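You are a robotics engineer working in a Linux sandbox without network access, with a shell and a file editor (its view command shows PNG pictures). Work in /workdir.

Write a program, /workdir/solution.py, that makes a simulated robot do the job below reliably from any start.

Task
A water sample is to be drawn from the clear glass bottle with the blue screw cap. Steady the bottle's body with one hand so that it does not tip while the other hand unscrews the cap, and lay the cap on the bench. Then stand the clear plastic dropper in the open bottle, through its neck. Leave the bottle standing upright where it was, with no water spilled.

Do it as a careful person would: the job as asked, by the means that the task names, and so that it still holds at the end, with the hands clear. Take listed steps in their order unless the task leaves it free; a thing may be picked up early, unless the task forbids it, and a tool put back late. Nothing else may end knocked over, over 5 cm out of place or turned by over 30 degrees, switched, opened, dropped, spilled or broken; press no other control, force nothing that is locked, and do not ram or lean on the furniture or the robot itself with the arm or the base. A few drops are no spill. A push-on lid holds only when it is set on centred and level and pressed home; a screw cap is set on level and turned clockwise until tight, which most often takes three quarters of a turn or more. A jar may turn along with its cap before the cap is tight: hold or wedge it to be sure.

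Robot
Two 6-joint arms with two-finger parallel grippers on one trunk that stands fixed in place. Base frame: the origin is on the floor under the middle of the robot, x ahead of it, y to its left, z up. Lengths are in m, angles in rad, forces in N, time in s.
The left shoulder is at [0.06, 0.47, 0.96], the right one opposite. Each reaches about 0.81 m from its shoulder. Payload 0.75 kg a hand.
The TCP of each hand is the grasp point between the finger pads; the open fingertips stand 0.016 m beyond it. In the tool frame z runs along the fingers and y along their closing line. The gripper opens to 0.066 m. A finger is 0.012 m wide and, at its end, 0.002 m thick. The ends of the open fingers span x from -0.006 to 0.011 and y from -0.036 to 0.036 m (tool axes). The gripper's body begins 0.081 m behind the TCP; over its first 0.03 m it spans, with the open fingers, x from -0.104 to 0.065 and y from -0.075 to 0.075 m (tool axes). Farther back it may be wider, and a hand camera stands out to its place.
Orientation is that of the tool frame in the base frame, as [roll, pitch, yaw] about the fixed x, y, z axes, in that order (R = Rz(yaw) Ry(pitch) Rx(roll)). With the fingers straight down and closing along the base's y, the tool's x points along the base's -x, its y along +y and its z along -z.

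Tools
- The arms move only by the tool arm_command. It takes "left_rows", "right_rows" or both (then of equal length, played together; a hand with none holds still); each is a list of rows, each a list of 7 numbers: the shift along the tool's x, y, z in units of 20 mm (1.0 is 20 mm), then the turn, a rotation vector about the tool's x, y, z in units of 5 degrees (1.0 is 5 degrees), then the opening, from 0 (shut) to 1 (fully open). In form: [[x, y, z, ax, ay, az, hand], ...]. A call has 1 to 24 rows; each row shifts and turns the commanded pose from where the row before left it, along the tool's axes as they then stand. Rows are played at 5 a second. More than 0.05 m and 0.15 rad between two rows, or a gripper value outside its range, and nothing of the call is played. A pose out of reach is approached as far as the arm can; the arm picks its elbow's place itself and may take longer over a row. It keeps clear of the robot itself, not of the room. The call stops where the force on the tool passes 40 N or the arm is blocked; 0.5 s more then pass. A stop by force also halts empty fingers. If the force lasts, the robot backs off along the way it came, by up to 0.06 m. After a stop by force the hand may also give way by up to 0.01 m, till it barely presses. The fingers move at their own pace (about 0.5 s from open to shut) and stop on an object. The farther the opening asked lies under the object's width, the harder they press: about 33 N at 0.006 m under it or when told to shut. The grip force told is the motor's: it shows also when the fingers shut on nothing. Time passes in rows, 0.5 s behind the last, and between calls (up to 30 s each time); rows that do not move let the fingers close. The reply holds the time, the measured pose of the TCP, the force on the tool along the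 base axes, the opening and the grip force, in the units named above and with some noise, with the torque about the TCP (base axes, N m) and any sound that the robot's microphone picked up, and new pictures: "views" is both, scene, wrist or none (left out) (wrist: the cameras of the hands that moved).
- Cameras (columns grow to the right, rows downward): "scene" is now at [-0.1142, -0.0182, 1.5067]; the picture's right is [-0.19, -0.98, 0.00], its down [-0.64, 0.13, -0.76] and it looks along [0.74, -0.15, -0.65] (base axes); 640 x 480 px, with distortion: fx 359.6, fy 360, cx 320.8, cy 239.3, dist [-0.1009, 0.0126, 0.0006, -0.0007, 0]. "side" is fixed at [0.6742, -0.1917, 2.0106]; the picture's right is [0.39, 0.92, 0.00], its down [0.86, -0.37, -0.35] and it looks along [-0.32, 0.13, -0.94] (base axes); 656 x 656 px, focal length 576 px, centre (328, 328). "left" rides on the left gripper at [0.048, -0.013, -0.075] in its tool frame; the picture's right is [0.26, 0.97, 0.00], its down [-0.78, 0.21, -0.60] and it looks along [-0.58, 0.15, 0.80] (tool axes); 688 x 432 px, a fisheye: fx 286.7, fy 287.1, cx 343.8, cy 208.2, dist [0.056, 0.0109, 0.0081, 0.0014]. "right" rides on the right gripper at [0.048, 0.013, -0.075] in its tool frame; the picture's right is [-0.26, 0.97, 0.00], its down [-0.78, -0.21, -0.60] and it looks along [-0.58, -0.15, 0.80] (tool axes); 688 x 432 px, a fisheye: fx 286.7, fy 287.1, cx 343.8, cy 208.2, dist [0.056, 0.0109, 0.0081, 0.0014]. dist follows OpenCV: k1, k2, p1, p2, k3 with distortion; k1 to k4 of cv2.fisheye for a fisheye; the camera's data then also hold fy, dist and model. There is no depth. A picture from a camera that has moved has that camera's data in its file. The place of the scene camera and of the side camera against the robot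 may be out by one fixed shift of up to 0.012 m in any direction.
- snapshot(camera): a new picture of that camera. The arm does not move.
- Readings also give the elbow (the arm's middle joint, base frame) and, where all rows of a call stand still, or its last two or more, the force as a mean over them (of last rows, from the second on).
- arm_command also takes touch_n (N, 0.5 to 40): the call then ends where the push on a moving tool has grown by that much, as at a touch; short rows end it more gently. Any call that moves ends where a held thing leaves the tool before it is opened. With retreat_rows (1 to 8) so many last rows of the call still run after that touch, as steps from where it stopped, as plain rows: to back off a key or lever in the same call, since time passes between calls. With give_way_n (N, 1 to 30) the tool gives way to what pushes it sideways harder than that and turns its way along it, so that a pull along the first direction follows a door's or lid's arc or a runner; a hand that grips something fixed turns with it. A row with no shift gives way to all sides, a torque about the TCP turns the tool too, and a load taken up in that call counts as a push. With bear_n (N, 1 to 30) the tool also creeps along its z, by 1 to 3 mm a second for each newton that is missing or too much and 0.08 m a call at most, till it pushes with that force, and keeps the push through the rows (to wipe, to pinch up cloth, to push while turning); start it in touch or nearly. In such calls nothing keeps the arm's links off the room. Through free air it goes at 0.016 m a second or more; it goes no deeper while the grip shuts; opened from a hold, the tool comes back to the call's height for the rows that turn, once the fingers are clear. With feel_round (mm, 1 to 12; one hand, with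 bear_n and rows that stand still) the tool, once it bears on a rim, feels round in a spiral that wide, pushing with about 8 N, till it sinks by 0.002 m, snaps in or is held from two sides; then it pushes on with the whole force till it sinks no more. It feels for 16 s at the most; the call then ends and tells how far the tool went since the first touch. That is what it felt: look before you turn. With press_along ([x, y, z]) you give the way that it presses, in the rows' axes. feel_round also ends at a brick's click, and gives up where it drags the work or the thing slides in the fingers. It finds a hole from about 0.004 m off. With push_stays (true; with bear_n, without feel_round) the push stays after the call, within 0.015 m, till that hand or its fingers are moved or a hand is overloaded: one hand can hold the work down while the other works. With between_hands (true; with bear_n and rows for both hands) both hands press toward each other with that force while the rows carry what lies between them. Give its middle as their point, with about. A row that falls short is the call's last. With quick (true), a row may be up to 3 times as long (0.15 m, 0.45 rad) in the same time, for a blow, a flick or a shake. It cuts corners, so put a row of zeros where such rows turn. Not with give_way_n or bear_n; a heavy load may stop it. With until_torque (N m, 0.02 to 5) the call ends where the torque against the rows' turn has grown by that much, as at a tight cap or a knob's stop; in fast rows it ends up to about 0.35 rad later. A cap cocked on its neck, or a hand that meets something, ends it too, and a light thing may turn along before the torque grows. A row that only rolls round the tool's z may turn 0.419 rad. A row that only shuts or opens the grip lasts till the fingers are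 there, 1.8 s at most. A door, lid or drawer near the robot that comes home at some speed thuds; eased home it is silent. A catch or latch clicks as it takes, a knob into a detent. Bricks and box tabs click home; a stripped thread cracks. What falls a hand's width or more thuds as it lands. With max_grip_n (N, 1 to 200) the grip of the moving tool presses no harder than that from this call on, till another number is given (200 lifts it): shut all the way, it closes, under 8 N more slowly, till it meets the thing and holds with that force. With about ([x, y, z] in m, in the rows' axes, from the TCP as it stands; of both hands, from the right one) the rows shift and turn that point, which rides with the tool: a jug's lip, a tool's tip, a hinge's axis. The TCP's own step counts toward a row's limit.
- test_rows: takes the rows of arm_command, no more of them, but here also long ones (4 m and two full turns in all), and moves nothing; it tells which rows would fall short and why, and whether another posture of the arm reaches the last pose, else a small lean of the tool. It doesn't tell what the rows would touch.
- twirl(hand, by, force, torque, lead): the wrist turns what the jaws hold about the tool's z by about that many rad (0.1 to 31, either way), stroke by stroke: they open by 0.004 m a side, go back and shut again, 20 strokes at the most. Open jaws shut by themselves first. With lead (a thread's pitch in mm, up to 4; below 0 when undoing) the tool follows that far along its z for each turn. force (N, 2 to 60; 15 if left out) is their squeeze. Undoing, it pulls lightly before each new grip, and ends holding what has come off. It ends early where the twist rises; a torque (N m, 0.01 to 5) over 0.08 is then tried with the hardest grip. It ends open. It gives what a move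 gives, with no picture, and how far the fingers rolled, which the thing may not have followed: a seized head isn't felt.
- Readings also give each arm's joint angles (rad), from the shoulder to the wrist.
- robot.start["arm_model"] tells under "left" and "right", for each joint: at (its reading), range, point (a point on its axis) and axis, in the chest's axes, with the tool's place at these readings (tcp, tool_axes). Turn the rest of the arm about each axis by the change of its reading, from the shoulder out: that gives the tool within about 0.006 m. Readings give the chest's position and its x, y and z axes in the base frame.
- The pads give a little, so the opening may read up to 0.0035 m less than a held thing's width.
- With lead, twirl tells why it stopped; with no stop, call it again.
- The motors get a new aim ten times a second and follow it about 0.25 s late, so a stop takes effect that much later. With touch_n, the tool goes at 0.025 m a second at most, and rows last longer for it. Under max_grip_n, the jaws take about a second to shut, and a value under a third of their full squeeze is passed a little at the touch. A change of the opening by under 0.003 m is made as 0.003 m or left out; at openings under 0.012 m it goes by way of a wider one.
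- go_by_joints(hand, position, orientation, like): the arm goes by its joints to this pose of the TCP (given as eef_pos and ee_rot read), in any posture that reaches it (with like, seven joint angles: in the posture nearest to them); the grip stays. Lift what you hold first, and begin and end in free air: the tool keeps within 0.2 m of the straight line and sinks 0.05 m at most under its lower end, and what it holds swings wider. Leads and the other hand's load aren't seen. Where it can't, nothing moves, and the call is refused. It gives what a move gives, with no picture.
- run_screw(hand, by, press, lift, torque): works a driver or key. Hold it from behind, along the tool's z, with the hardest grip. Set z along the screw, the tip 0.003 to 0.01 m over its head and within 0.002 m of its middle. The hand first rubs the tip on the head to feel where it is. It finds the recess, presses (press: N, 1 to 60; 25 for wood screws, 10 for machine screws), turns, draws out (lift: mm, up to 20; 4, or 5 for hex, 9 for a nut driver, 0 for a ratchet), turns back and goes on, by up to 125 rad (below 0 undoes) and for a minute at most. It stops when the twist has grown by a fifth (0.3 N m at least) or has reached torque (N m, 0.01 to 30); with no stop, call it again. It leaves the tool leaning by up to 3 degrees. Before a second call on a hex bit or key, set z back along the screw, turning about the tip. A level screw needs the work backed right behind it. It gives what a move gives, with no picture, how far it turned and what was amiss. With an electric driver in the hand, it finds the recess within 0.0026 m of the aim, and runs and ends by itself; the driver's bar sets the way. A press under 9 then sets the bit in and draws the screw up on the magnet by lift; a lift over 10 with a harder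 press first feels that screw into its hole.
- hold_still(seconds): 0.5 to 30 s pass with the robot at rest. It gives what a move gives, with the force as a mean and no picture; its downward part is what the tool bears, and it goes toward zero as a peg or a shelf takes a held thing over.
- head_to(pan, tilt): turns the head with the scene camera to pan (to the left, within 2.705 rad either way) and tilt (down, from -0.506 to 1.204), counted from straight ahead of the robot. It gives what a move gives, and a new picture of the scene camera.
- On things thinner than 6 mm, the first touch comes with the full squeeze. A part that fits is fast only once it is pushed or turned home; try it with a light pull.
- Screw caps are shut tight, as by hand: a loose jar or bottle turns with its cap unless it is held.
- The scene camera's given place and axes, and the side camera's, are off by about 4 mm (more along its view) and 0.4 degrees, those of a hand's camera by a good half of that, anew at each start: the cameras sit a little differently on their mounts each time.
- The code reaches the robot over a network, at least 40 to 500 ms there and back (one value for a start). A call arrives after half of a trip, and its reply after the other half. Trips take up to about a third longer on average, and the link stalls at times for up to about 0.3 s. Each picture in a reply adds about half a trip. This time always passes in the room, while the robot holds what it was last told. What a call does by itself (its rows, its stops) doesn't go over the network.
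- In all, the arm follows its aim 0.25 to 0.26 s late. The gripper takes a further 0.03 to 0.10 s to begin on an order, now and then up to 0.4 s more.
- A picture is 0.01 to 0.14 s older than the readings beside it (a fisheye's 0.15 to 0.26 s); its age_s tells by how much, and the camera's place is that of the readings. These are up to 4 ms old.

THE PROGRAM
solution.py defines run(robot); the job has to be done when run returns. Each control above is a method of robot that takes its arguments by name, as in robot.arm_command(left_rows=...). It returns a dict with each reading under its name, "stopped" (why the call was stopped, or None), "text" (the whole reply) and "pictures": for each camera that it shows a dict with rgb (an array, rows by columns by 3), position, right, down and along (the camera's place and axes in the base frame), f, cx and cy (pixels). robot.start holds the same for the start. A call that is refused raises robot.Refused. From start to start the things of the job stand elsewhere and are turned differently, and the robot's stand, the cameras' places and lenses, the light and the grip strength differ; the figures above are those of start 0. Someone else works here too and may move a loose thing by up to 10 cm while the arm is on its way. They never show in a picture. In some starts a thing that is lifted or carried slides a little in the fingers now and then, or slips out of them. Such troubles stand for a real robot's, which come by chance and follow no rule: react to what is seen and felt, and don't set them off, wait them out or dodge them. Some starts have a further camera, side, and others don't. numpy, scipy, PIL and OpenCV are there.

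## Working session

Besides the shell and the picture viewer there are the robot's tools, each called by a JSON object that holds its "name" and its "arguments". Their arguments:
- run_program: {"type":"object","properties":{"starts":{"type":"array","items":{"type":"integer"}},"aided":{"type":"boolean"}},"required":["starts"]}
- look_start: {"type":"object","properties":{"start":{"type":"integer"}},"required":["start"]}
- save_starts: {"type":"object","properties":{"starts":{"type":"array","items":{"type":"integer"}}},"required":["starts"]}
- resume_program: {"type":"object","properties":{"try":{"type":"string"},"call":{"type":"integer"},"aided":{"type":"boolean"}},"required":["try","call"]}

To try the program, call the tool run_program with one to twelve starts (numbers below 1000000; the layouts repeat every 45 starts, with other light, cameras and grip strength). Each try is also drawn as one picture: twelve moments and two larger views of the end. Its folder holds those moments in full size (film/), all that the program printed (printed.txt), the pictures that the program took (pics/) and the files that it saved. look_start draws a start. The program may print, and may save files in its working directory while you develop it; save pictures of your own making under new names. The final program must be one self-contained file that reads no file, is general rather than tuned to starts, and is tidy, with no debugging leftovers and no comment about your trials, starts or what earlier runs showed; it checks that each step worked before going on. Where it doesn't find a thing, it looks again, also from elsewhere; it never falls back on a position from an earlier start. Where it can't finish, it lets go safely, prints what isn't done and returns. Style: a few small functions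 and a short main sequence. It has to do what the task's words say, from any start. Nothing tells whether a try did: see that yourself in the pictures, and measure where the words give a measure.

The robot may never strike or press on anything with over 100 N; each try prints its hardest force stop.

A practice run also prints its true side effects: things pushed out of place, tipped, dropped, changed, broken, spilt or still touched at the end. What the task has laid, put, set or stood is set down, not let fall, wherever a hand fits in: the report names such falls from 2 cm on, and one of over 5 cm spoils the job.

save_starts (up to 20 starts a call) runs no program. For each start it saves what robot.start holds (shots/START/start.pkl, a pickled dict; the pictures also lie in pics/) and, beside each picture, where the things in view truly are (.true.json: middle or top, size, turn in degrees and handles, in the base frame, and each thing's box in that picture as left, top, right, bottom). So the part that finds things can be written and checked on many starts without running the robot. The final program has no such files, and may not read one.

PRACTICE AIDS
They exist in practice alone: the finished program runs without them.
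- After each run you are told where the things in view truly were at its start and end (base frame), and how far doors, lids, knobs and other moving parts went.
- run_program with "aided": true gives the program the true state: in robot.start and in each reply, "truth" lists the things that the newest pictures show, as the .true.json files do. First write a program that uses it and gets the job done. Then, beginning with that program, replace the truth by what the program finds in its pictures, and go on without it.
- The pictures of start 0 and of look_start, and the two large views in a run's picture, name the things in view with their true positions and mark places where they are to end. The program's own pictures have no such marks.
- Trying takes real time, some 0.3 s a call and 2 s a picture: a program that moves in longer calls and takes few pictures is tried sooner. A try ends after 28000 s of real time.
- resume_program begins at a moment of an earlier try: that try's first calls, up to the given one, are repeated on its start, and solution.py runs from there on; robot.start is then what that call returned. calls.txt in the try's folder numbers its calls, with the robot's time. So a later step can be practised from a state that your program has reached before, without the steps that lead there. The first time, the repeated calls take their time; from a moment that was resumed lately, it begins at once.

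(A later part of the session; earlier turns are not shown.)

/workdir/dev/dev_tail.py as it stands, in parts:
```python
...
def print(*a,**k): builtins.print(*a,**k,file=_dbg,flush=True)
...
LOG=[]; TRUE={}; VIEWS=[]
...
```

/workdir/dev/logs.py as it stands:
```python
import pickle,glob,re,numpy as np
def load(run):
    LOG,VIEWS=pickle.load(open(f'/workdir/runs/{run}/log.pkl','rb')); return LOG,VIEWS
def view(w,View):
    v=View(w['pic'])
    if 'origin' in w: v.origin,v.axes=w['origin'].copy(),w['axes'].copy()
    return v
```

```bash
cd /workdir; for n in 2 23 28; do echo == $n; grep -B16 "Trouble: the dropper is not in the hand" runs/016_start$n/dbg.txt | cut -c1-200; done; echo == 25; grep -B12 "^CARRIED \[ 0.478" runs/016_start25/dbg.txt | cut -c1-200
```

```text
== 2
[133]   dropper (array([ 0.494, -0.008,  0.916]), 24) dropper [0.499, -0.015, 0.917] yaw 24.0 tilt 0;
[134] r travel [ 0.392 -0.084  1.095]  w 0.066 F [-10 -15  -8] b [  4 -16   3  -5  -9   1] t 243.3
      dq [ 3.  2. -1. -3. -7.  3.]
[136] r mv [ 0.419 -0.041  0.98 ] err [-0.2  0.7 -1.4] [ 0.  -0.1 -0.2] w 0.066 F [-11 -17  -4] b [  5 -16  -5  -4   2  -2] t 247.3
   dropper score 0.72
[137]   dropper (array([ 0.492, -0.004,  0.916]), 24) dropper [0.499, -0.015, 0.917] yaw 24.0 tilt 0;
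[138]   r grip 0.036 -> 0.036
[139]      ~~ dropper [0.499, -0.015, 0.917] -> [0.569, -0.054, 0.917] 34.0 18
[139] r mv [ 0.435 -0.028  0.937] err [-1.   1.2 -0.8] [-0.1  0.4  0.3] w 0.036 F [-15 -18  -1] b [  4 -21   2 -11  -5   5] t 251.2
[140] r mv [ 0.436 -0.029  0.931] err [ 0.2 -0.2 -2.7] [-0.1 -0.2  0.1] w 0.036 F [17 23  2] b [  4 -21   2 -11  -5   5] t 252.4
[141] r mv [ 0.437 -0.029  0.931] err [ 1.  -0.2  0.2] [ 0.1 -0.2 -0. ] w 0.036 F [-4 -6  1] b [  4 -21   2 -11  -5   5] t 253.7
[142] r mv [ 0.435 -0.029  0.928] err [-0.6 -0.1 -0.9] [ 0.  -0.3 -0.1] w 0.036 F [5 4 7] b [  4 -21   2 -11  -5   5] t 255.0
[143] r mv [ 0.436 -0.029  0.928] err [-0.4 -0.   1.7] [-0.1 -0.2  0.2] w 0.036 F [-15 -19  -3] b [  4 -21   2 -11  -5   5] t 256.1
[144] r mv [ 0.436 -0.029  0.927] err [-0.4  0.4  4. ] [ 0.2 -0.4  0.2] w 0.0356 F [-2 -1  9] b [  4 -21   2 -11  -5   5] t 257.3
[146]   r grip 0.000 -> 0.0
[147] r mv [ 0.435 -0.03   0.963] err [-0.9 -1.3 -2.7] [-0.2 -0.3  0.2] w 0.0 F [  0   0 -10] b [  3 -14 -19  -5   9   4] t 261.7
Trouble: the dropper is not in the hand.
== 23
   dropper score 0.73
[100]   dropper (array([ 0.368, -0.112,  0.916]), 120) dropper [0.373, -0.118, 0.917] yaw 120.0 tilt 0;
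[101] r travel [ 0.347 -0.211  1.093]  w 0.0656 F [-2  0  1] b [  4 -24   7  -2  -1   3] t 180.6
      dq [-6.  3.  5.  3. -6. -2.]
[102] r mv [ 0.403 -0.172  0.987] err [-0.3  0.9  1.5] [-0.1 -0.4  0.1] w 0.0656 F [-12 -10  -2] b [  0 -22  10   4  -2   0] t 183.3
   dropper score 0.73
[103]   dropper (array([ 0.366, -0.114,  0.916]), 119) dropper [0.373, -0.118, 0.917] yaw 120.0 tilt 0;
[104]   r grip 0.036 -> 0.0355
[105]      ~~ dropper [0.373, -0.118, 0.917] -> [0.304, -0.157, 0.914] 84.0 126
[106] r mv [ 0.394 -0.166  0.938] err [-0.9 -0.  -0. ] [-0.   0.2 -0.2] w 0.0355 F [ -1   1 -10] b [ -3 -25   2  -1  -1  -5] t 188.8
[107] r mv [ 0.395 -0.167  0.936] err [ 0.2 -0.8  2.2] [ 0.2 -0.3  0.5] w 0.0355 F [2 3 5] b [ -3 -25   2  -1  -1  -5] t 190.1
[108] r mv [ 0.395 -0.167  0.933] err [ 0.4 -0.6  2.1] [ 0.2 -0.3  0.4] w 0.0355 F [2 1 7] b [ -3 -25   2  -1  -1  -5] t 191.2
[109] r mv [ 0.395 -0.167  0.931] err [ 0.4 -0.8  2.6] [ 0.2 -0.3  0.4] w 0.0358 F [ 5  1 11] b [ -3 -25   2  -1  -1  -5] t 192.2
[110] r mv [ 0.396 -0.167  0.931] err [ 0.7 -0.6  5. ] [ 0.3 -0.4  0.4] w 0.0362 F [ 6  2 16] b [ -3 -25   2  -1  -1  -5] t 193.3
[112]   r grip 0.000 -> 0.0
[113] r mv [ 0.395 -0.167  0.967] err [-0.3 -0.7  0.8] [ 0.1 -0.1  0.5] w 0.0 F [ 0  0 -8] b [ -2 -22   1  -1  -2   6] t 197.8
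Trouble: the dropper is not in the hand.
== 28
   dropper score 0.64
[137]   dropper (array([ 0.396, -0.036,  0.916]), 321) dropper [0.395, -0.042, 0.917] yaw -37.0 tilt 0;
[139] r travel [ 0.311 -0.059  1.095]  w 0.0656 F [-10 -22 -15] b [ -3 -18   0   4  -6   2] t 254.7
      dq [ 3.  7. -9. -3. 10. -3.]
[140] r mv [ 0.335 -0.     0.985] err [-0.1  0.   0.4] [-0.   0.  -0.2] w 0.0656 F [-11 -24  -6] b [ -3 -19   0   4  -9  -1] t 257.5
   dropper score 0.70
[141]   dropper (array([ 0.388, -0.04 ,  0.916]), 324) dropper [0.395, -0.042, 0.917] yaw -37.0 tilt 0;
[142]   r grip 0.036 -> 0.0356
[143]      ~~ dropper [0.395, -0.042, 0.917] -> [0.344, -0.077, 0.915] -31.0 90
[145] r mv [ 0.339 -0.007  0.938] err [-0.1 -0.6 -0.2] [ 0.2 -0.   0.1] w 0.0356 F [ -1  -2 -10] b [ -1 -19  -8   3   3   0] t 264.0
[146] r mv [ 0.339 -0.005  0.937] err [0.4 1.3 2.8] [ 0.2 -0.2 -0.1] w 0.0356 F [-10 -23  -3] b [ -1 -19  -8   3   3   0] t 265.3
[147] r mv [ 0.339 -0.006  0.933] err [0.1 0.2 1.2] [ 0.1 -0.  -0. ] w 0.0356 F [0 0 3] b [ -1 -19  -8   3   3   0] t 266.6
[148] r mv [ 0.34  -0.006  0.931] err [ 0.7 -0.3  2. ] [-0.   0.1 -0.3] w 0.0356 F [-5 -9  1] b [ -1 -19  -8   3   3   0] t 267.6
[149] r mv [ 0.339 -0.006  0.93 ] err [0.2 0.4 3.6] [-0.  -0.1 -0.3] w 0.0356 F [1 2 6] b [ -1 -19  -8   3   3   0] t 268.7
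[151]   r grip 0.000 -> 0.0
[152] r mv [ 0.34  -0.005  0.964] err [ 0.6  0.9 -1.5] [-0.2  0.3 -0.1] w 0.0 F [ -2  -2 -10] b [ -1 -29   4   0  -4   1] t 273.1
Trouble: the dropper is not in the hand.
== 25
[62]   l grip 0.066 -> 0.066
[64] l mv [ 0.379 -0.116  1.035] err [-0.  -1.4  1.2] [ 0.3  0.1 -0.2] w 0.066 F [-8 19  0] b [ -1 -17  -6 -15 -10  15] t 117.7
[65]   l grip 0.000 -> 0.0365
[67]      ~~ lab bottle [0.379, -0.116, 0.979] -> [0.379, -0.116, 0.995] 98.0 2
[67] l mv [ 0.382 -0.116  1.058] err [1.4 0.6 0.4] [0.1 0.4 0. ] w 0.035 F [  2  -2 -12] b [ -2 -36  -8   0 -18   4] t 123.0
[68]      ~~ lab bottle [0.379, -0.116, 0.995] -> [0.425, -0.108, 1.002] 102.0 4
[69] l mv [ 0.429 -0.108  1.059] err [0.6 0.2 1.3] [-0.1 -0.3  0.1] w 0.035 F [-11  14  -4] b [  0 -27  -8  -2  -9  -3] t 127.1
[70]      ~~ lab bottle [0.428, -0.107, 0.997] -> [0.476, -0.098, 0.994] 106.0 3
[72] l mv [ 0.478 -0.098  1.055] err [ 2.4  1.8 -3.2] [0.1 0.3 0.4] w 0.035 F [  4  -6 -12] b [ -1 -38  -8  11  -4 -10] t 132.4
[75] l mv [ 0.476 -0.099  1.05 ] err [-0.   0.7 -2.5] [0.2 0.2 0.3] w 0.035 F [ 16 -18  -6] b [  2 -35  -6  15  -9 -15] t 136.2
[76] l mv [ 0.476 -0.098  1.048] err [-0.1  1.5  0.3] [ 0.3 -0.   0. ] w 0.035 F [-3  2  1] b [  2 -35  -6  15  -9 -15] t 137.6
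[77] l mv [ 0.475 -0.1    1.049] err [-0.8  0.2  3.4] [-0.  -0.4 -0.4] w 0.035 F [-7 11  0] b [  2 -35  -6  15  -9 -15] t 138.7
CARRIED [ 0.478 -0.104  1.039] lab bottle [0.474, -0.098, 0.986] yaw 105.0 tilt 3;
```

```bash
cd /workdir; echo == 24; sed -n '1,/BODY/p' runs/016_start24/dbg.txt | cut -c1-200;  grep -B12 -A8 "Trouble: the bottle's neck" runs/016_start24/dbg.txt | cut -c1-200; echo == 30;  sed -n '1,/BODY/p' runs/016_start30/dbg.txt | cut -c1-200
```

```text
== 24
   locate 0.77 [0.507 0.075 1.039]
   dropper score 0.62
[2]   dropper (array([ 0.294, -0.03 ,  0.916]), 111) dropper [0.302, -0.035, 0.917] yaw 108.0 tilt 0;
PLAN spot [0.37  0.11  1.039] right right
[3] r travel [ 0.401 -0.053  1.115]  w 0.066 F [ -9 -12  -5] b [ -5  -7  -7  12 -10   0] t 10.7
      dq [  5.   7.   7. -12.  10.   2.]
   locate 0.71 [0.502 0.089 1.035]
[4]   bottle [0.502 0.089 1.039] mount [-3.828  0.992  4.672] shift 4.5 twist [ 1.2  4.6 -0.3] lab bottle [0.512, 0.07, 0.978] yaw -51.0 tilt 0;
[6] r mv [0.44  0.013 1.098] err [ 0.1  1.7 -2.4] [ 0.  -0.   0.2] w 0.066 F [13 18  6] b [ -4 -28   7  13  -9   0] t 15.5
   locate 0.83 [0.498 0.087 1.041]
[7]   bottle [0.498 0.087 1.039] mount [-3.828  0.992  4.672] shift 3.0 twist [ 1.   4.4 -0.5] lab bottle [0.512, 0.07, 0.978] yaw -51.0 tilt 0;
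[9] r mv [0.462 0.039 1.028] err [ 1.2 -0.4  1.7] [0.1 0.2 0.1] w 0.066 F [-10 -12   0] b [  0 -16  -4   0  -6   1] t 20.4
   locate 0.66 [0.494 0.084 1.042]
[10]   bottle [0.497 0.087 1.039] mount [-3.828  0.992  4.672] shift 3.0 twist [ 0.2  3.1 -2.9] lab bottle [0.512, 0.07, 0.978] yaw -51.0 tilt 0;
[11]   r grip 0.066 -> 0.066
[13] r mv [0.495 0.084 1.034] err [ 0.3  0.2 -0.2] [-0.2  0.   0.2] w 0.066 F [10 14 -1] b [ -1 -17   0  13 -13  -6] t 26.9
[14]   r grip 0.000 -> 0.0435
[16]      ~~ lab bottle [0.512, 0.07, 0.98] -> [0.511, 0.07, 0.994] -51.0 0
[16]      ~~ cap [0.513, 0.071, 1.041] -> [0.511, 0.07, 1.055] -51.0 0
[16] r mv [0.496 0.082 1.05 ] err [-0.1 -0.1 -1.8] [-0.2  0.3  0. ] w 0.0435 F [  6  10 -12] b [ -1 -40  -4  11 -12  -6] t 32.2
[17]      ~~ lab bottle [0.511, 0.07, 0.994] -> [0.471, 0.075, 0.995] -48.0 1
[17]      ~~ cap [0.511, 0.07, 1.055] -> [0.47, 0.076, 1.055] -48.0 1
[18]      ~~ lab bottle [0.471, 0.075, 0.995] -> [0.472, 0.086, 0.979] -42.0 2
[18]      ~~ cap [0.47, 0.076, 1.055] -> [0.472, 0.084, 1.039] -42.0 2
[19] r mv [0.452 0.092 1.06 ] err [-1.2  1.6  8.3] [ 1.7 -0.7  0.1] w 0.0447 F [ 8 16  7] b [ -6 -33  11 -12   9   8] t 38.9
[20]      ~~ lab bottle [0.472, 0.085, 0.979] -> [0.436, 0.082, 0.979] -39.0 2
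[20]      ~~ cap [0.471, 0.083, 1.04] -> [0.433, 0.081, 1.039] -39.0 2
[22] r mv [0.414 0.096 1.06 ] err [ 3.5 -2.2  8.3] [ 0.7 -0.7 -0.5] w 0.0447 F [12  9 16] b [15  5 11 -5  9 14] t 45.5
[23]      ~~ lab bottle [0.433, 0.087, 0.978] -> [0.385, 0.096, 0.978] -35.0 1
[23]      ~~ cap [0.432, 0.087, 1.039] -> [0.384, 0.096, 1.039] -35.0 0
[25] r mv [0.367 0.107 1.061] err [-0.5  1.   9.1] [ 1.2 -0.4  0.1] w 0.0447 F [ 6  4 25] b [10 34 25  1 22 -9] t 52.0
[28] r mv [0.367 0.105 1.061] err [-0.7 -0.3 14.5] [ 1.8 -0.5 -0.3] w 0.0447 F [-3 -9 35] b [  3  60  38 -12  25 -11] t 56.5
[29] STOP arm_command stopped in row 3 (right hand): the force on the tool passed its limit at 45 N (the reading
[30] r mv [0.366 0.105 1.061] err [-1.3 -1.  18.4] [ 2.2 -0.7  0.1] w 0.0447 F [ 6  9 36] b [  3  60  38 -12  25 -11] t 60.0
CARRIED [0.368 0.109 1.039] lab bottle [0.385, 0.097, 0.978] yaw -35.0 tilt 0;
[32]   r grip 0.064 -> 0.0639
[34] r mv [0.364 0.104 1.014] err [-1.7 -1.  -8.6] [-1.4 -0.3  0.3] w 0.0651 F [-2 -4  9] b [ 4 51 13 15 20 13] t 66.8
[35] r mv [0.365 0.106 1.013] err [-0.6  0.9 10.1] [ 1.4  0.  -0.4] w 0.066 F [ -8 -16  26] b [ 4 51 13 15 20 13] t 69.4
[36]   r grip 0.000 -> 0.0657
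BODY 0.0657 1.0130510358001048
[53]   l grip 0.058 -> 0.0585
[55]   l grip 0.000 -> 0.045
[57]      ~~ cap [0.387, 0.101, 1.044] -> [0.385, 0.103, 1.061] 102.0 2
[57] l mv [0.395 0.106 1.074] err [-0.7  1.4  2.1] [-0.  -0.2 -0.3] w 0.0459 F [-18  18 -13] b [  5 -27   1  -8  -6   7] t 116.7
PLAN cap [0.46 0.24 0.91]
[58]      ~~ cap [0.385, 0.103, 1.061] -> [0.385, 0.103, 1.094] 102.0 2
[58] l mv [0.395 0.106 1.106] err [0.2 0.2 2.5] [-0.1 -0.1 -0.5] w 0.045 F [-19  20 -15] b [  5 -31  18  -8 -15  -1] t 119.0
[59]      ~~ cap [0.385, 0.103, 1.094] -> [0.318, 0.176, 1.111] -20.0 1
[60] l mv [0.318 0.189 1.124] err [-2.5  2.1  0.3] [-0.4 -0.3  0.2] w 0.0444 F [ 13 -14  10] b [  5 -13  -5  -7  -1   3] t 126.2
[61]   r grip 0.066 -> 0.066
[63] r mv [0.366 0.109 1.014] err [  0.1   1.6 -19.6] [-1.6  1.4  0. ] w 0.066 F [ 4 12 -3] b [ 3 -3 11  1 -1  1] t 131.3
[64]   r grip 0.000 -> 0.0555
Trouble: the bottle's neck is not in the hand.
[65]   r grip 0.066 -> 0.066
[66] r mv [0.365 0.107 1.025] err [-1.1 -1.2 -9.5] [-0.7  0.7  0.1] w 0.066 F [  0   1 -10] b [  3 -10  -1   6   1  -7] t 136.2
[67] r mv [0.338 0.061 1.036] err [-1.2  0.   1.9] [ 0.1 -0.1 -0.2] w 0.066 F [ 8 14 -4] b [ -1  -6  -2 -10  -1   6] t 138.9
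[68] r mv [0.315 0.006 1.131] err [ 5.2 -2.5  1.3] [ 0.1 -0.5 -1. ] w 0.066 F [ -7 -13  -8] b [  5  -4  -2  10   3 -12] t 141.9
[69] r travel [ 0.288 -0.468  1.157]  w 0.066 F [0 1 3] b [ 15   2 -24 -15  11  15] t 146.8
      dq [-26.  -6.  23.  40.  -7. -38.]
[70]      ~~ cap [0.31, 0.184, 1.114] -> [0.444, 0.241, 1.088] -15.0 1
[70] l travel [0.45  0.245 1.101]  w 0.0444 F [-19   9 -13] b [  5 -20   9  -5 -14   1] t 149.3
== 30
   locate 0.78 [ 0.52  -0.01   1.039]
   dropper score 0.64
[2]   dropper (array([0.358, 0.016, 0.916]), 189) dropper [0.352, 0.007, 0.917] yaw -171.0 tilt 0;
PLAN spot [ 0.35  -0.09   1.039] left left
[3] l travel [0.415 0.099 1.121]  w 0.0661 F [-10  12  -8] b [  4 -17  -6 -12  -6   6] t 8.9
      dq [-4. 17.  6. 12.  6. -6.]
   locate 0.64 [ 0.513 -0.025  1.04 ]
[4]   bottle [ 0.513 -0.025  1.039] mount [-5.585  2.905  4.292] shift -0.5 twist [-2.8 -0.1  2. ] lab bottle [0.504, -0.019, 0.978] yaw -173.0 tilt 0;
[5] l mv [0.443 0.049 1.1  ] err [-0.6  0.4 -0.3] [ 0. -0.  0.] w 0.0661 F [ 2 -1  7] b [  5 -14 -10 -15  -5   9] t 11.6
   locate 0.84 [ 0.511 -0.023  1.036]
[6]   bottle [ 0.511 -0.023  1.039] mount [-5.585  2.905  4.292] shift 2.5 twist [-2.7  0.7  1.5] lab bottle [0.504, -0.019, 0.978] yaw -173.0 tilt 0;
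[8] l mv [0.47  0.021 1.029] err [0.2 0.2 2.8] [-0.1 -0.4  0.2] w 0.0661 F [ 12 -13  -3] b [  0 -19   4   4  -7 -15] t 15.9
   locate 0.67 [ 0.51  -0.018  1.041]
[9]   bottle [ 0.513 -0.021  1.039] mount [-5.095  3.377  4.088] shift 2.5 twist [-3.1  1.1  0.1] lab bottle [0.504, -0.019, 0.978] yaw -173.0 tilt 0;
[10]   l grip 0.066 -> 0.0661
[12] l mv [ 0.51  -0.017  1.033] err [ 0.3 -0.3 -0.5] [ 0.3  0.2 -0.1] w 0.0661 F [-13  13  -1] b [  1 -19  -7  -3  -4  -6] t 21.2
[13]   l grip 0.000 -> 0.0434
[15]      ~~ lab bottle [0.506, -0.02, 0.982] -> [0.504, -0.02, 0.999] -172.0 1
[15]      ~~ cap [0.507, -0.02, 1.043] -> [0.504, -0.019, 1.06] -172.0 1
[16] l mv [ 0.508 -0.017  1.053] err [-1.4  0.4  1.9] [-0.3 -0.2 -0.1] w 0.0434 F [ 2 -4  3] b [  2 -31  -9   8  -4 -10] t 27.4
[17]      ~~ lab bottle [0.503, -0.02, 0.998] -> [0.465, -0.036, 0.993] -176.0 0
[17]      ~~ cap [0.503, -0.018, 1.059] -> [0.465, -0.036, 1.053] -176.0 0
[18] l mv [ 0.469 -0.033  1.052] err [-0.1  1.5  0.7] [ 0.2 -0.2 -0.2] w 0.0434 F [ 14 -17  -7] b [ -4 -34  -9 -15  -5   8] t 31.2
[19]      ~~ lab bottle [0.464, -0.035, 0.997] -> [0.429, -0.054, 0.98] -175.0 3
[19]      ~~ cap [0.464, -0.034, 1.057] -> [0.426, -0.053, 1.04] -175.0 3
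[21] l mv [ 0.431 -0.051  1.062] err [ 2.   0.3 10.6] [-1.1 -0.6  0.2] w 0.0448 F [-4 10 10] b [ -5   4   2  15  11 -10] t 36.9
[22]      ~~ lab bottle [0.43, -0.055, 0.979] -> [0.395, -0.068, 0.98] -179.0 5
[22]      ~~ cap [0.427, -0.055, 1.04] -> [0.39, -0.069, 1.04] -179.0 4
[24] l mv [ 0.395 -0.065  1.063] err [ 6.3  3.9 11.1] [-1.2 -1.2  0.8] w 0.0448 F [14 -2 27] b [-15  35  27   1  25 -15] t 42.6
[25]      ~~ lab bottle [0.394, -0.068, 0.979] -> [0.339, -0.089, 0.978] 177.0 0
[25]      ~~ cap [0.391, -0.068, 1.04] -> [0.339, -0.089, 1.039] 177.0 0
[27] STOP arm_command stopped in row 3 (left hand): the force on the tool passed its limit at 40 N (the readings
[28] l mv [ 0.344 -0.087  1.062] err [-3.8 -1.4 10.2] [-1.7 -0.  -0.3] w 0.0444 F [-9 14 25] b [ 4 60 29  9 25 15] t 50.1
[30] STOP arm_command stopped in row 2 (left hand): the force on the tool passed its limit at 40 N (the readings
[32] STOP arm_command stopped in row 3 (left hand): the force on the tool passed its limit at 40 N (the readings
[33] l mv [ 0.346 -0.085  1.061] err [-2.   0.8 15.7] [-2.2 -0.3  0.1] w 0.0444 F [ 1 -9 36] b [15 60 39 12 25 15] t 57.0
[34] STOP arm_command stopped in row 3 (left hand): the force on the tool passed its limit at 41 N (the readings
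[35] STOP arm_command stopped in row 5 (left hand): the force on the tool passed its limit at 40 N (the readings
Trouble: the left arm is blocked.
[36]   l grip 0.066 -> 0.0655
[37] l mv [ 0.322 -0.027  0.978] err [  2.3   8.6 -55.5] [7.  1.7 0.2] w 0.0655 F [  9 -14  -5] b [  3  -2   1  15   2 -15] t 64.3
[38] l mv [0.294 0.022 1.133] err [1.1 4.3 2.7] [ 0.1 -0.5  0.6] w 0.0655 F [  2   2 -10] b [ 2 10 -5 -3 -1 -1] t 67.6
[39] l travel [0.3   0.461 1.155]  w 0.0655 F [ -9  -2 -11] b [-15  -3 -16  15   7 -15] t 71.9
      dq [ 32.  13.  11. -28.  -8.  24.]
   locate 0.79 [ 0.351 -0.077  1.038]
[41] l travel [0.279 0.041 1.144]  w 0.0655 F [-5 14 -9] b [ 14  -2 -14 -15   5  15] t 78.5
      dq [-29.  -1.  -2.  33.   2. -31.]
   locate 0.69 [ 0.349 -0.097  1.04 ]
[42]   bottle [ 0.349 -0.097  1.039] mount [-5.095  3.377  4.088] shift 2.0 twist [-2.9  0.5  2. ] lab bottle [0.34, -0.085, 0.978] yaw 171.0 tilt 0;
[44] l mv [ 0.302 -0.007  1.103] err [-0.4  1.   2.6] [-0.7 -0.1  0. ] w 0.0655 F [  7 -11   3] b [  6   2 -16  -9  11   6] t 82.7
   locate 0.86 [ 0.344 -0.09   1.042]
[45]   bottle [ 0.344 -0.09   1.039] mount [-5.095  3.377  4.088] shift -1.5 twist [-3.4  1.4  1.3] lab bottle [0.34, -0.085, 0.978] yaw 171.0 tilt 0;
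[47] l mv [ 0.317 -0.038  1.03 ] err [ 0.3 -0.5  3.6] [-0.2 -0.7  0.3] w 0.0655 F [  8 -13  -6] b [ 1 -6 -1  0  2 -9] t 86.8
   locate 0.66 [ 0.346 -0.083  1.038]
[48]   bottle [ 0.349 -0.087  1.039] mount [-4.318  2.796  3.413] shift -1.5 twist [-3.1  1.4  0.2] lab bottle [0.34, -0.085, 0.978] yaw 171.0 tilt 0;
[49]   l grip 0.066 -> 0.0655
[51] l mv [ 0.347 -0.082  1.035] err [1.  0.8 1.3] [-0.1 -0.1  0.3] w 0.0655 F [ 0 -1 -6] b [ 1 -7 -4 -6 -3 -1] t 92.2
[52]   l grip 0.000 -> 0.0441
CARRIED [ 0.349 -0.087  1.039] lab bottle [0.341, -0.085, 0.979] yaw 171.0 tilt 0;
[53]   l grip 0.064 -> 0.064
[54] l mv [ 0.348 -0.083  1.022] err [ 0.9 -0.7 -0.7] [-0.1 -0.1  0.1] w 0.064 F [ 1 -4  7] b [  1 -12  -1   0   0  -6] t 97.1
[55] l mv [ 0.348 -0.082  1.009] err [0.8 0.2 5.7] [-0.6 -0.2  0.2] w 0.064 F [ 2 -4  8] b [  1 -12  -1   0   0  -6] t 99.4
[56]   l grip 0.000 -> 0.0633
BODY 0.0633 1.0090136833765404
```

```bash
cd /workdir/dev; cat > t52.py <<'E'
import sys,glob,re
from logs import *
import numpy as np
for path in sorted(glob.glob('/workdir/runs/01[5-9]_*')+glob.glob('/workdir/runs/0[2-9]?_*')):
    run=path.split('/')[-1]
    if len(sys.argv)>1 and run<sys.argv[1]: continue
    try: LOG,V=load(run)
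    except Exception: continue
    T={}; cur={'left':[],'right':[]}
    for n,(tool,k,r) in enumerate(LOG,1):
        for t in r.get('truth',[]) or []: T[t['name']]=t
        for a in cur:
            if a+'_rows' in k and 'lab bottle' in T:
                p=np.array(r[a+'_eef_pos']); b=np.array(T['lab bottle']['centre']); w=r[a+'_width']
                from scipy.spatial.transform import Rotation
                zz=Rotation.from_euler('xyz',r[a+'_ee_rot']).as_matrix()[2,2]
                if k[a+'_rows'][-1][6]==0 and 0.025<w<0.052 and abs(zz)<0.4: cur[a].append((n,w*1e3,(p[2]-b[2])*1e3,(b[2]-0.978)*1e3))
                elif cur[a]:
                    c=np.array(cur[a]); cur[a]=[]
                    if len(c)>2:
                        print(run,a[0],int(c[0,0]),'w',' '.join('%.1f'%x for x in c[:14,1]),'| slide',' '.join('%.0f'%(x-c[0,2]) for x in c[:14,2]))
E
python3 t52.py
```

```text
015_start0 r 13 w 43.0 43.0 42.8 42.8 42.8 42.8 42.8 42.8 42.8 42.8 42.8 42.8 42.8 42.8 | slide 0 -1 -0 0 -0 0 0 0 -0 -1 -1 0 -0 0
015_start0 r 179 w 36.5 36.5 36.5 36.5 36.5 36.5 36.5 36.5 36.5 36.5 36.5 36.5 36.5 36.5 | slide 0 0 -0 1 0 1 1 0 0 0 0 0 1 0
015_start10 l 14 w 42.6 42.6 42.2 42.2 42.2 42.2 42.2 42.2 42.2 42.2 42.2 42.2 42.2 42.2 | slide 0 -1 0 -0 0 0 -0 1 1 0 1 0 0 0
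015_start10 l 79 w 43.6 43.6 43.2 43.2 43.2 43.2 43.2 43.2 43.2 43.2 43.2 43.2 43.2 43.2 | slide 0 0 0 1 0 0 -0 -0 -0 -0 0 0 0 -0
015_start10 l 173 w 35.0 35.0 35.0 35.0 35.0 35.0 35.0 35.0 35.0 35.0 35.0 35.0 35.0 35.0 | slide 0 -0 -0 -1 -1 -1 -0 -0 -1 -0 -1 -1 -1 -1
015_start11 r 13 w 42.8 42.8 42.8 42.8 42.8 42.8 42.8 42.8 42.8 42.8 42.8 42.8 42.8 42.8 | slide 0 0 1 1 0 0 0 -0 -0 -0 -0 -0 -0 0
015_start11 r 136 w 42.8 42.8 42.8 42.8 42.8 42.8 42.8 42.8 42.8 42.8 42.8 42.8 | slide 0 -0 -0 -0 -0 -1 -1 -0 -1 -0 -1 -0
015_start11 r 239 w 33.4 33.4 33.4 33.4 33.4 33.4 | slide 0 -0 -0 -0 -0 -0
015_start11 r 261 w 35.3 35.3 35.3 35.3 35.3 35.3 35.3 35.3 35.3 35.3 35.3 35.3 35.3 35.3 | slide 0 0 -0 1 0 0 0 1 -0 0 0 1 -0 -0
015_start17 r 14 w 42.1 42.1 42.1 42.1 42.1 42.1 42.1 42.1 42.1 42.1 42.1 42.0 42.0 42.0 | slide 0 -0 -1 -0 -0 -0 0 -0 -1 -0 -1 -1 -0 -0
015_start17 r 167 w 34.7 34.6 34.6 34.6 34.4 34.4 34.4 34.4 34.4 34.4 34.4 34.4 34.4 34.4 | slide 0 -0 1 -0 0 0 0 0 1 -0 0 1 0 -0
015_start18 l 12 w 44.4 44.4 44.4 44.4 44.4 44.4 44.4 44.4 44.4 44.4 44.4 44.4 44.4 44.4 | slide 0 0 0 0 1 0 0 1 1 1 1 1 0 1
015_start18 l 168 w 32.0 32.0 32.0 32.0 32.0 32.0 32.0 32.0 32.0 32.0 32.0 32.0 32.0 32.0 | slide 0 -0 -1 -0 -0 -0 -1 -1 -1 -0 -1 -1 -0 -1
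015_start19 l 13 w 42.5 42.5 42.5 42.5 42.4 42.4 42.4 42.4 42.4 42.4 42.4 42.4 42.4 42.4 | slide 0 -1 -0 0 0 0 -0 0 0 0 -0 -0 1 -0
015_start19 l 71 w 33.9 33.9 33.9 33.9 33.9 33.9 33.9 33.9 33.9 33.9 33.9 33.9 33.9 33.8 | slide 0 0 0 1 0 0 0 0 -0 0 0 1 0 -0
015_start2 r 12 w 44.0 44.0 44.0 44.0 44.0 44.0 44.0 44.0 44.0 44.0 44.0 44.0 44.0 | slide 0 -0 -0 -0 0 0 0 0 0 0 -0 0 0
015_start2 r 225 w 44.0 44.0 44.0 44.0 44.0 44.0 44.0 44.0 44.0 44.0 44.0 44.0 44.0 44.0 | slide 0 0 -0 1 1 1 0 1 1 1 1 0 0 0
015_start20 l 13 w 42.9 42.9 42.9 42.9 42.9 42.9 42.9 42.9 42.9 42.9 42.8 42.9 42.8 42.8 | slide 0 -0 -0 0 1 -0 0 0 0 1 -0 1 0 1
015_start21 r 13 w 43.2 43.2 43.2 43.2 43.2 43.2 43.2 43.2 43.2 43.2 43.2 43.2 43.2 43.2 | slide 0 1 0 -0 0 0 1 1 1 1 1 1 1 1
015_start21 r 106 w 33.2 33.2 33.2 33.2 33.2 32.4 32.4 32.4 32.4 32.4 32.4 32.4 32.4 | slide 0 0 0 0 -1 5 5 5 6 6 5 5 5
015_start22 r 14 w 41.6 41.6 41.6 41.6 41.6 | slide 0 -1 -1 -1 0
015_start22 r 35 w 41.6 41.6 41.6 41.6 41.6 | slide 0 0 0 0 -0
015_start22 r 55 w 42.4 42.4 42.4 42.4 42.0 | slide 0 -1 -0 -1 -1
015_start22 r 75 w 42.4 42.4 42.0 42.0 42.0 | slide 0 -1 -0 -1 0
015_start22 r 96 w 41.6 41.6 41.6 41.6 41.6 41.6 41.6 41.6 41.6 41.6 41.6 41.6 | slide 0 -0 -1 -0 0 -0 -0 0 -1 0 0 -0
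015_start23 r 14 w 42.6 42.6 42.6 42.6 42.6 42.6 42.6 42.6 42.6 42.6 42.6 42.6 42.6 42.6 | slide 0 -1 0 -0 -1 -1 -1 -1 -0 -0 -0 -1 -1 -0
015_start23 r 67 w 34.2 34.2 34.2 34.2 34.2 34.2 34.2 34.2 34.2 34.2 34.2 34.2 34.2 | slide 0 0 -0 1 0 1 -0 0 1 1 0 1 1
015_start5 r 12 w 42.2 42.2 42.2 42.2 42.2 42.2 42.2 42.2 42.2 42.2 42.2 42.2 42.2 42.2 | slide 0 0 -1 -1 -1 0 0 -1 -0 -1 -0 -0 -1 -0
015_start5 r 106 w 34.1 34.1 34.1 34.1 34.1 34.1 34.1 34.1 34.1 34.1 34.1 34.1 34.1 34.1 | slide 0 -1 -1 -0 -1 0 -0 -0 0 0 -0 0 0 0
016_start11 r 14 w 42.6 42.6 42.6 42.6 42.6 42.6 42.6 42.6 42.6 42.6 42.6 42.6 42.6 42.6 | slide 0 0 0 -0 0 -0 -0 -0 -0 0 -0 -0 -0 -1
016_start11 r 112 w 34.0 34.0 34.0 | slide 0 0 -0
016_start11 r 132 w 33.8 33.8 33.8 31.5 31.5 31.5 31.2 31.2 31.2 30.8 30.8 30.8 30.8 30.8 | slide 0 -0 -0 21 21 21 16 16 16 7 8 11 11 11
016_start2 r 14 w 43.6 43.6 43.6 43.6 43.6 43.6 43.6 43.6 43.6 43.6 43.6 43.6 43.6 43.6 | slide 0 -1 -1 0 -0 0 0 -1 -1 -0 -0 -0 0 -0
016_start2 r 108 w 34.4 34.4 34.4 34.4 34.4 34.4 34.4 34.4 34.4 34.4 34.4 34.4 34.4 34.4 | slide 0 0 -0 -0 -1 -0 -0 -0 -0 -0 -0 -0 0 -1
016_start20 l 13 w 43.9 43.8 43.8 43.8 43.8 43.8 43.8 43.8 43.8 43.8 43.8 43.8 43.8 43.8 | slide 0 0 0 0 0 0 -0 0 0 0 0 1 1 0
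016_start20 l 111 w 40.5 36.7 36.7 36.7 36.6 36.6 36.6 36.6 36.6 36.6 36.6 36.6 36.6 36.6 | slide 0 3 4 4 4 4 3 3 3 3 4 3 4 4
016_start22 l 12 w 43.2 43.2 43.2 43.2 43.2 43.2 43.2 43.2 43.2 43.2 43.2 43.2 43.2 43.2 | slide 0 0 -0 0 -0 -1 -1 -1 -1 -1 -2 -1 -1 -2
016_start22 l 64 w 35.2 35.2 35.2 35.2 35.2 35.2 35.2 35.2 35.2 35.2 35.2 35.2 35.2 35.2 | slide 0 0 -0 0 1 0 1 1 1 1 1 1 2 2
016_start23 r 14 w 41.9 41.9 41.9 41.9 41.9 41.9 41.9 41.9 41.9 41.9 41.9 41.9 41.9 41.9 | slide 0 -0 0 -0 -1 -0 -0 -1 -1 -1 -1 -0 -0 -0
016_start23 r 61 w 33.6 33.6 33.6 33.6 33.6 33.6 33.6 33.6 33.6 33.6 33.6 33.6 33.6 33.6 | slide 0 -0 -1 1 0 -0 0 -0 0 -0 -0 -0 0 -0
016_start24 r 14 w 43.5 43.5 43.5 43.5 44.7 44.7 44.7 44.7 44.7 44.7 44.7 44.7 44.7 44.7 | slide 0 -0 0 -0 25 25 25 25 25 25 25 25 25 25
016_start24 r 94 w 36.0 36.0 36.0 36.0 36.0 36.0 36.0 36.0 36.0 36.0 36.0 36.0 36.0 36.0 | slide 0 1 1 -0 0 0 -0 0 0 0 -0 0 -1 -1
016_start25 l 14 w 44.2 44.2 44.2 44.2 44.2 44.2 44.2 44.2 44.2 44.2 44.2 44.2 44.2 44.2 | slide 0 0 -0 -0 -0 -0 0 -0 -0 -0 -0 0 1 1
016_start25 l 65 w 36.5 35.0 35.0 35.0 35.0 35.0 35.0 35.0 35.0 35.0 35.0 35.0 35.0 35.0 | slide 0 2 1 1 1 1 1 1 1 1 0 1 1 1
016_start26 r 13 w 44.4 44.4 45.1 45.1 45.1 45.1 45.1 45.1 45.1 45.1 45.1 45.1 45.1 45.1 | slide 0 0 20 20 20 20 20 20 20 20 20 20 20 20
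016_start26 r 116 w 35.5 35.5 35.5 35.5 | slide 0 0 -0 1
016_start26 r 137 w 35.2 34.8 34.8 34.0 34.0 34.0 34.0 34.0 34.0 34.0 34.0 34.0 34.0 34.0 | slide 0 1 1 1 2 1 2 2 1 1 1 1 1 1
016_start27 l 13 w 43.7 43.7 43.7 43.7 43.7 43.7 43.7 43.7 43.7 43.7 43.7 43.7 43.7 43.7 | slide 0 -0 -0 -0 -0 -1 -1 -1 -1 -2 -2 -2 -3 -2
016_start27 l 68 w 34.0 34.0 34.0 34.0 34.0 34.0 34.0 34.0 33.7 33.7 33.7 33.7 33.7 33.7 | slide 0 0 -1 -0 -0 1 1 1 1 1 1 1 1 2
016_start28 r 13 w 43.6 43.6 43.6 43.6 43.6 43.6 43.6 43.6 43.6 43.6 43.6 43.6 43.6 43.6 | slide 0 0 0 1 1 1 0 0 0 0 0 0 0 1
016_start28 r 109 w 36.4 36.4 36.4 36.4 36.4 36.4 36.4 36.4 36.4 36.4 36.4 36.4 36.4 36.4 | slide 0 -1 -1 0 0 -1 -1 -1 -1 -0 -1 -0 0 0
016_start29 r 13 w 44.1 44.1 44.1 44.1 44.1 44.1 44.1 44.1 44.1 44.1 44.1 44.1 44.1 | slide 0 0 -0 -0 1 0 -0 0 0 0 0 -0 -0
016_start30 l 13 w 43.4 43.4 43.4 43.4 43.4 43.4 44.8 44.8 44.8 44.8 44.8 44.8 44.8 44.8 | slide 0 0 0 -0 -1 -1 26 26 26 26 26 26 26 26
016_start30 l 83 w 35.7 35.7 35.7 35.7 35.7 35.7 35.7 35.7 35.7 35.7 35.7 35.7 35.7 35.7 | slide 0 -1 -1 1 0 0 0 0 -0 -0 0 -0 1 0
```

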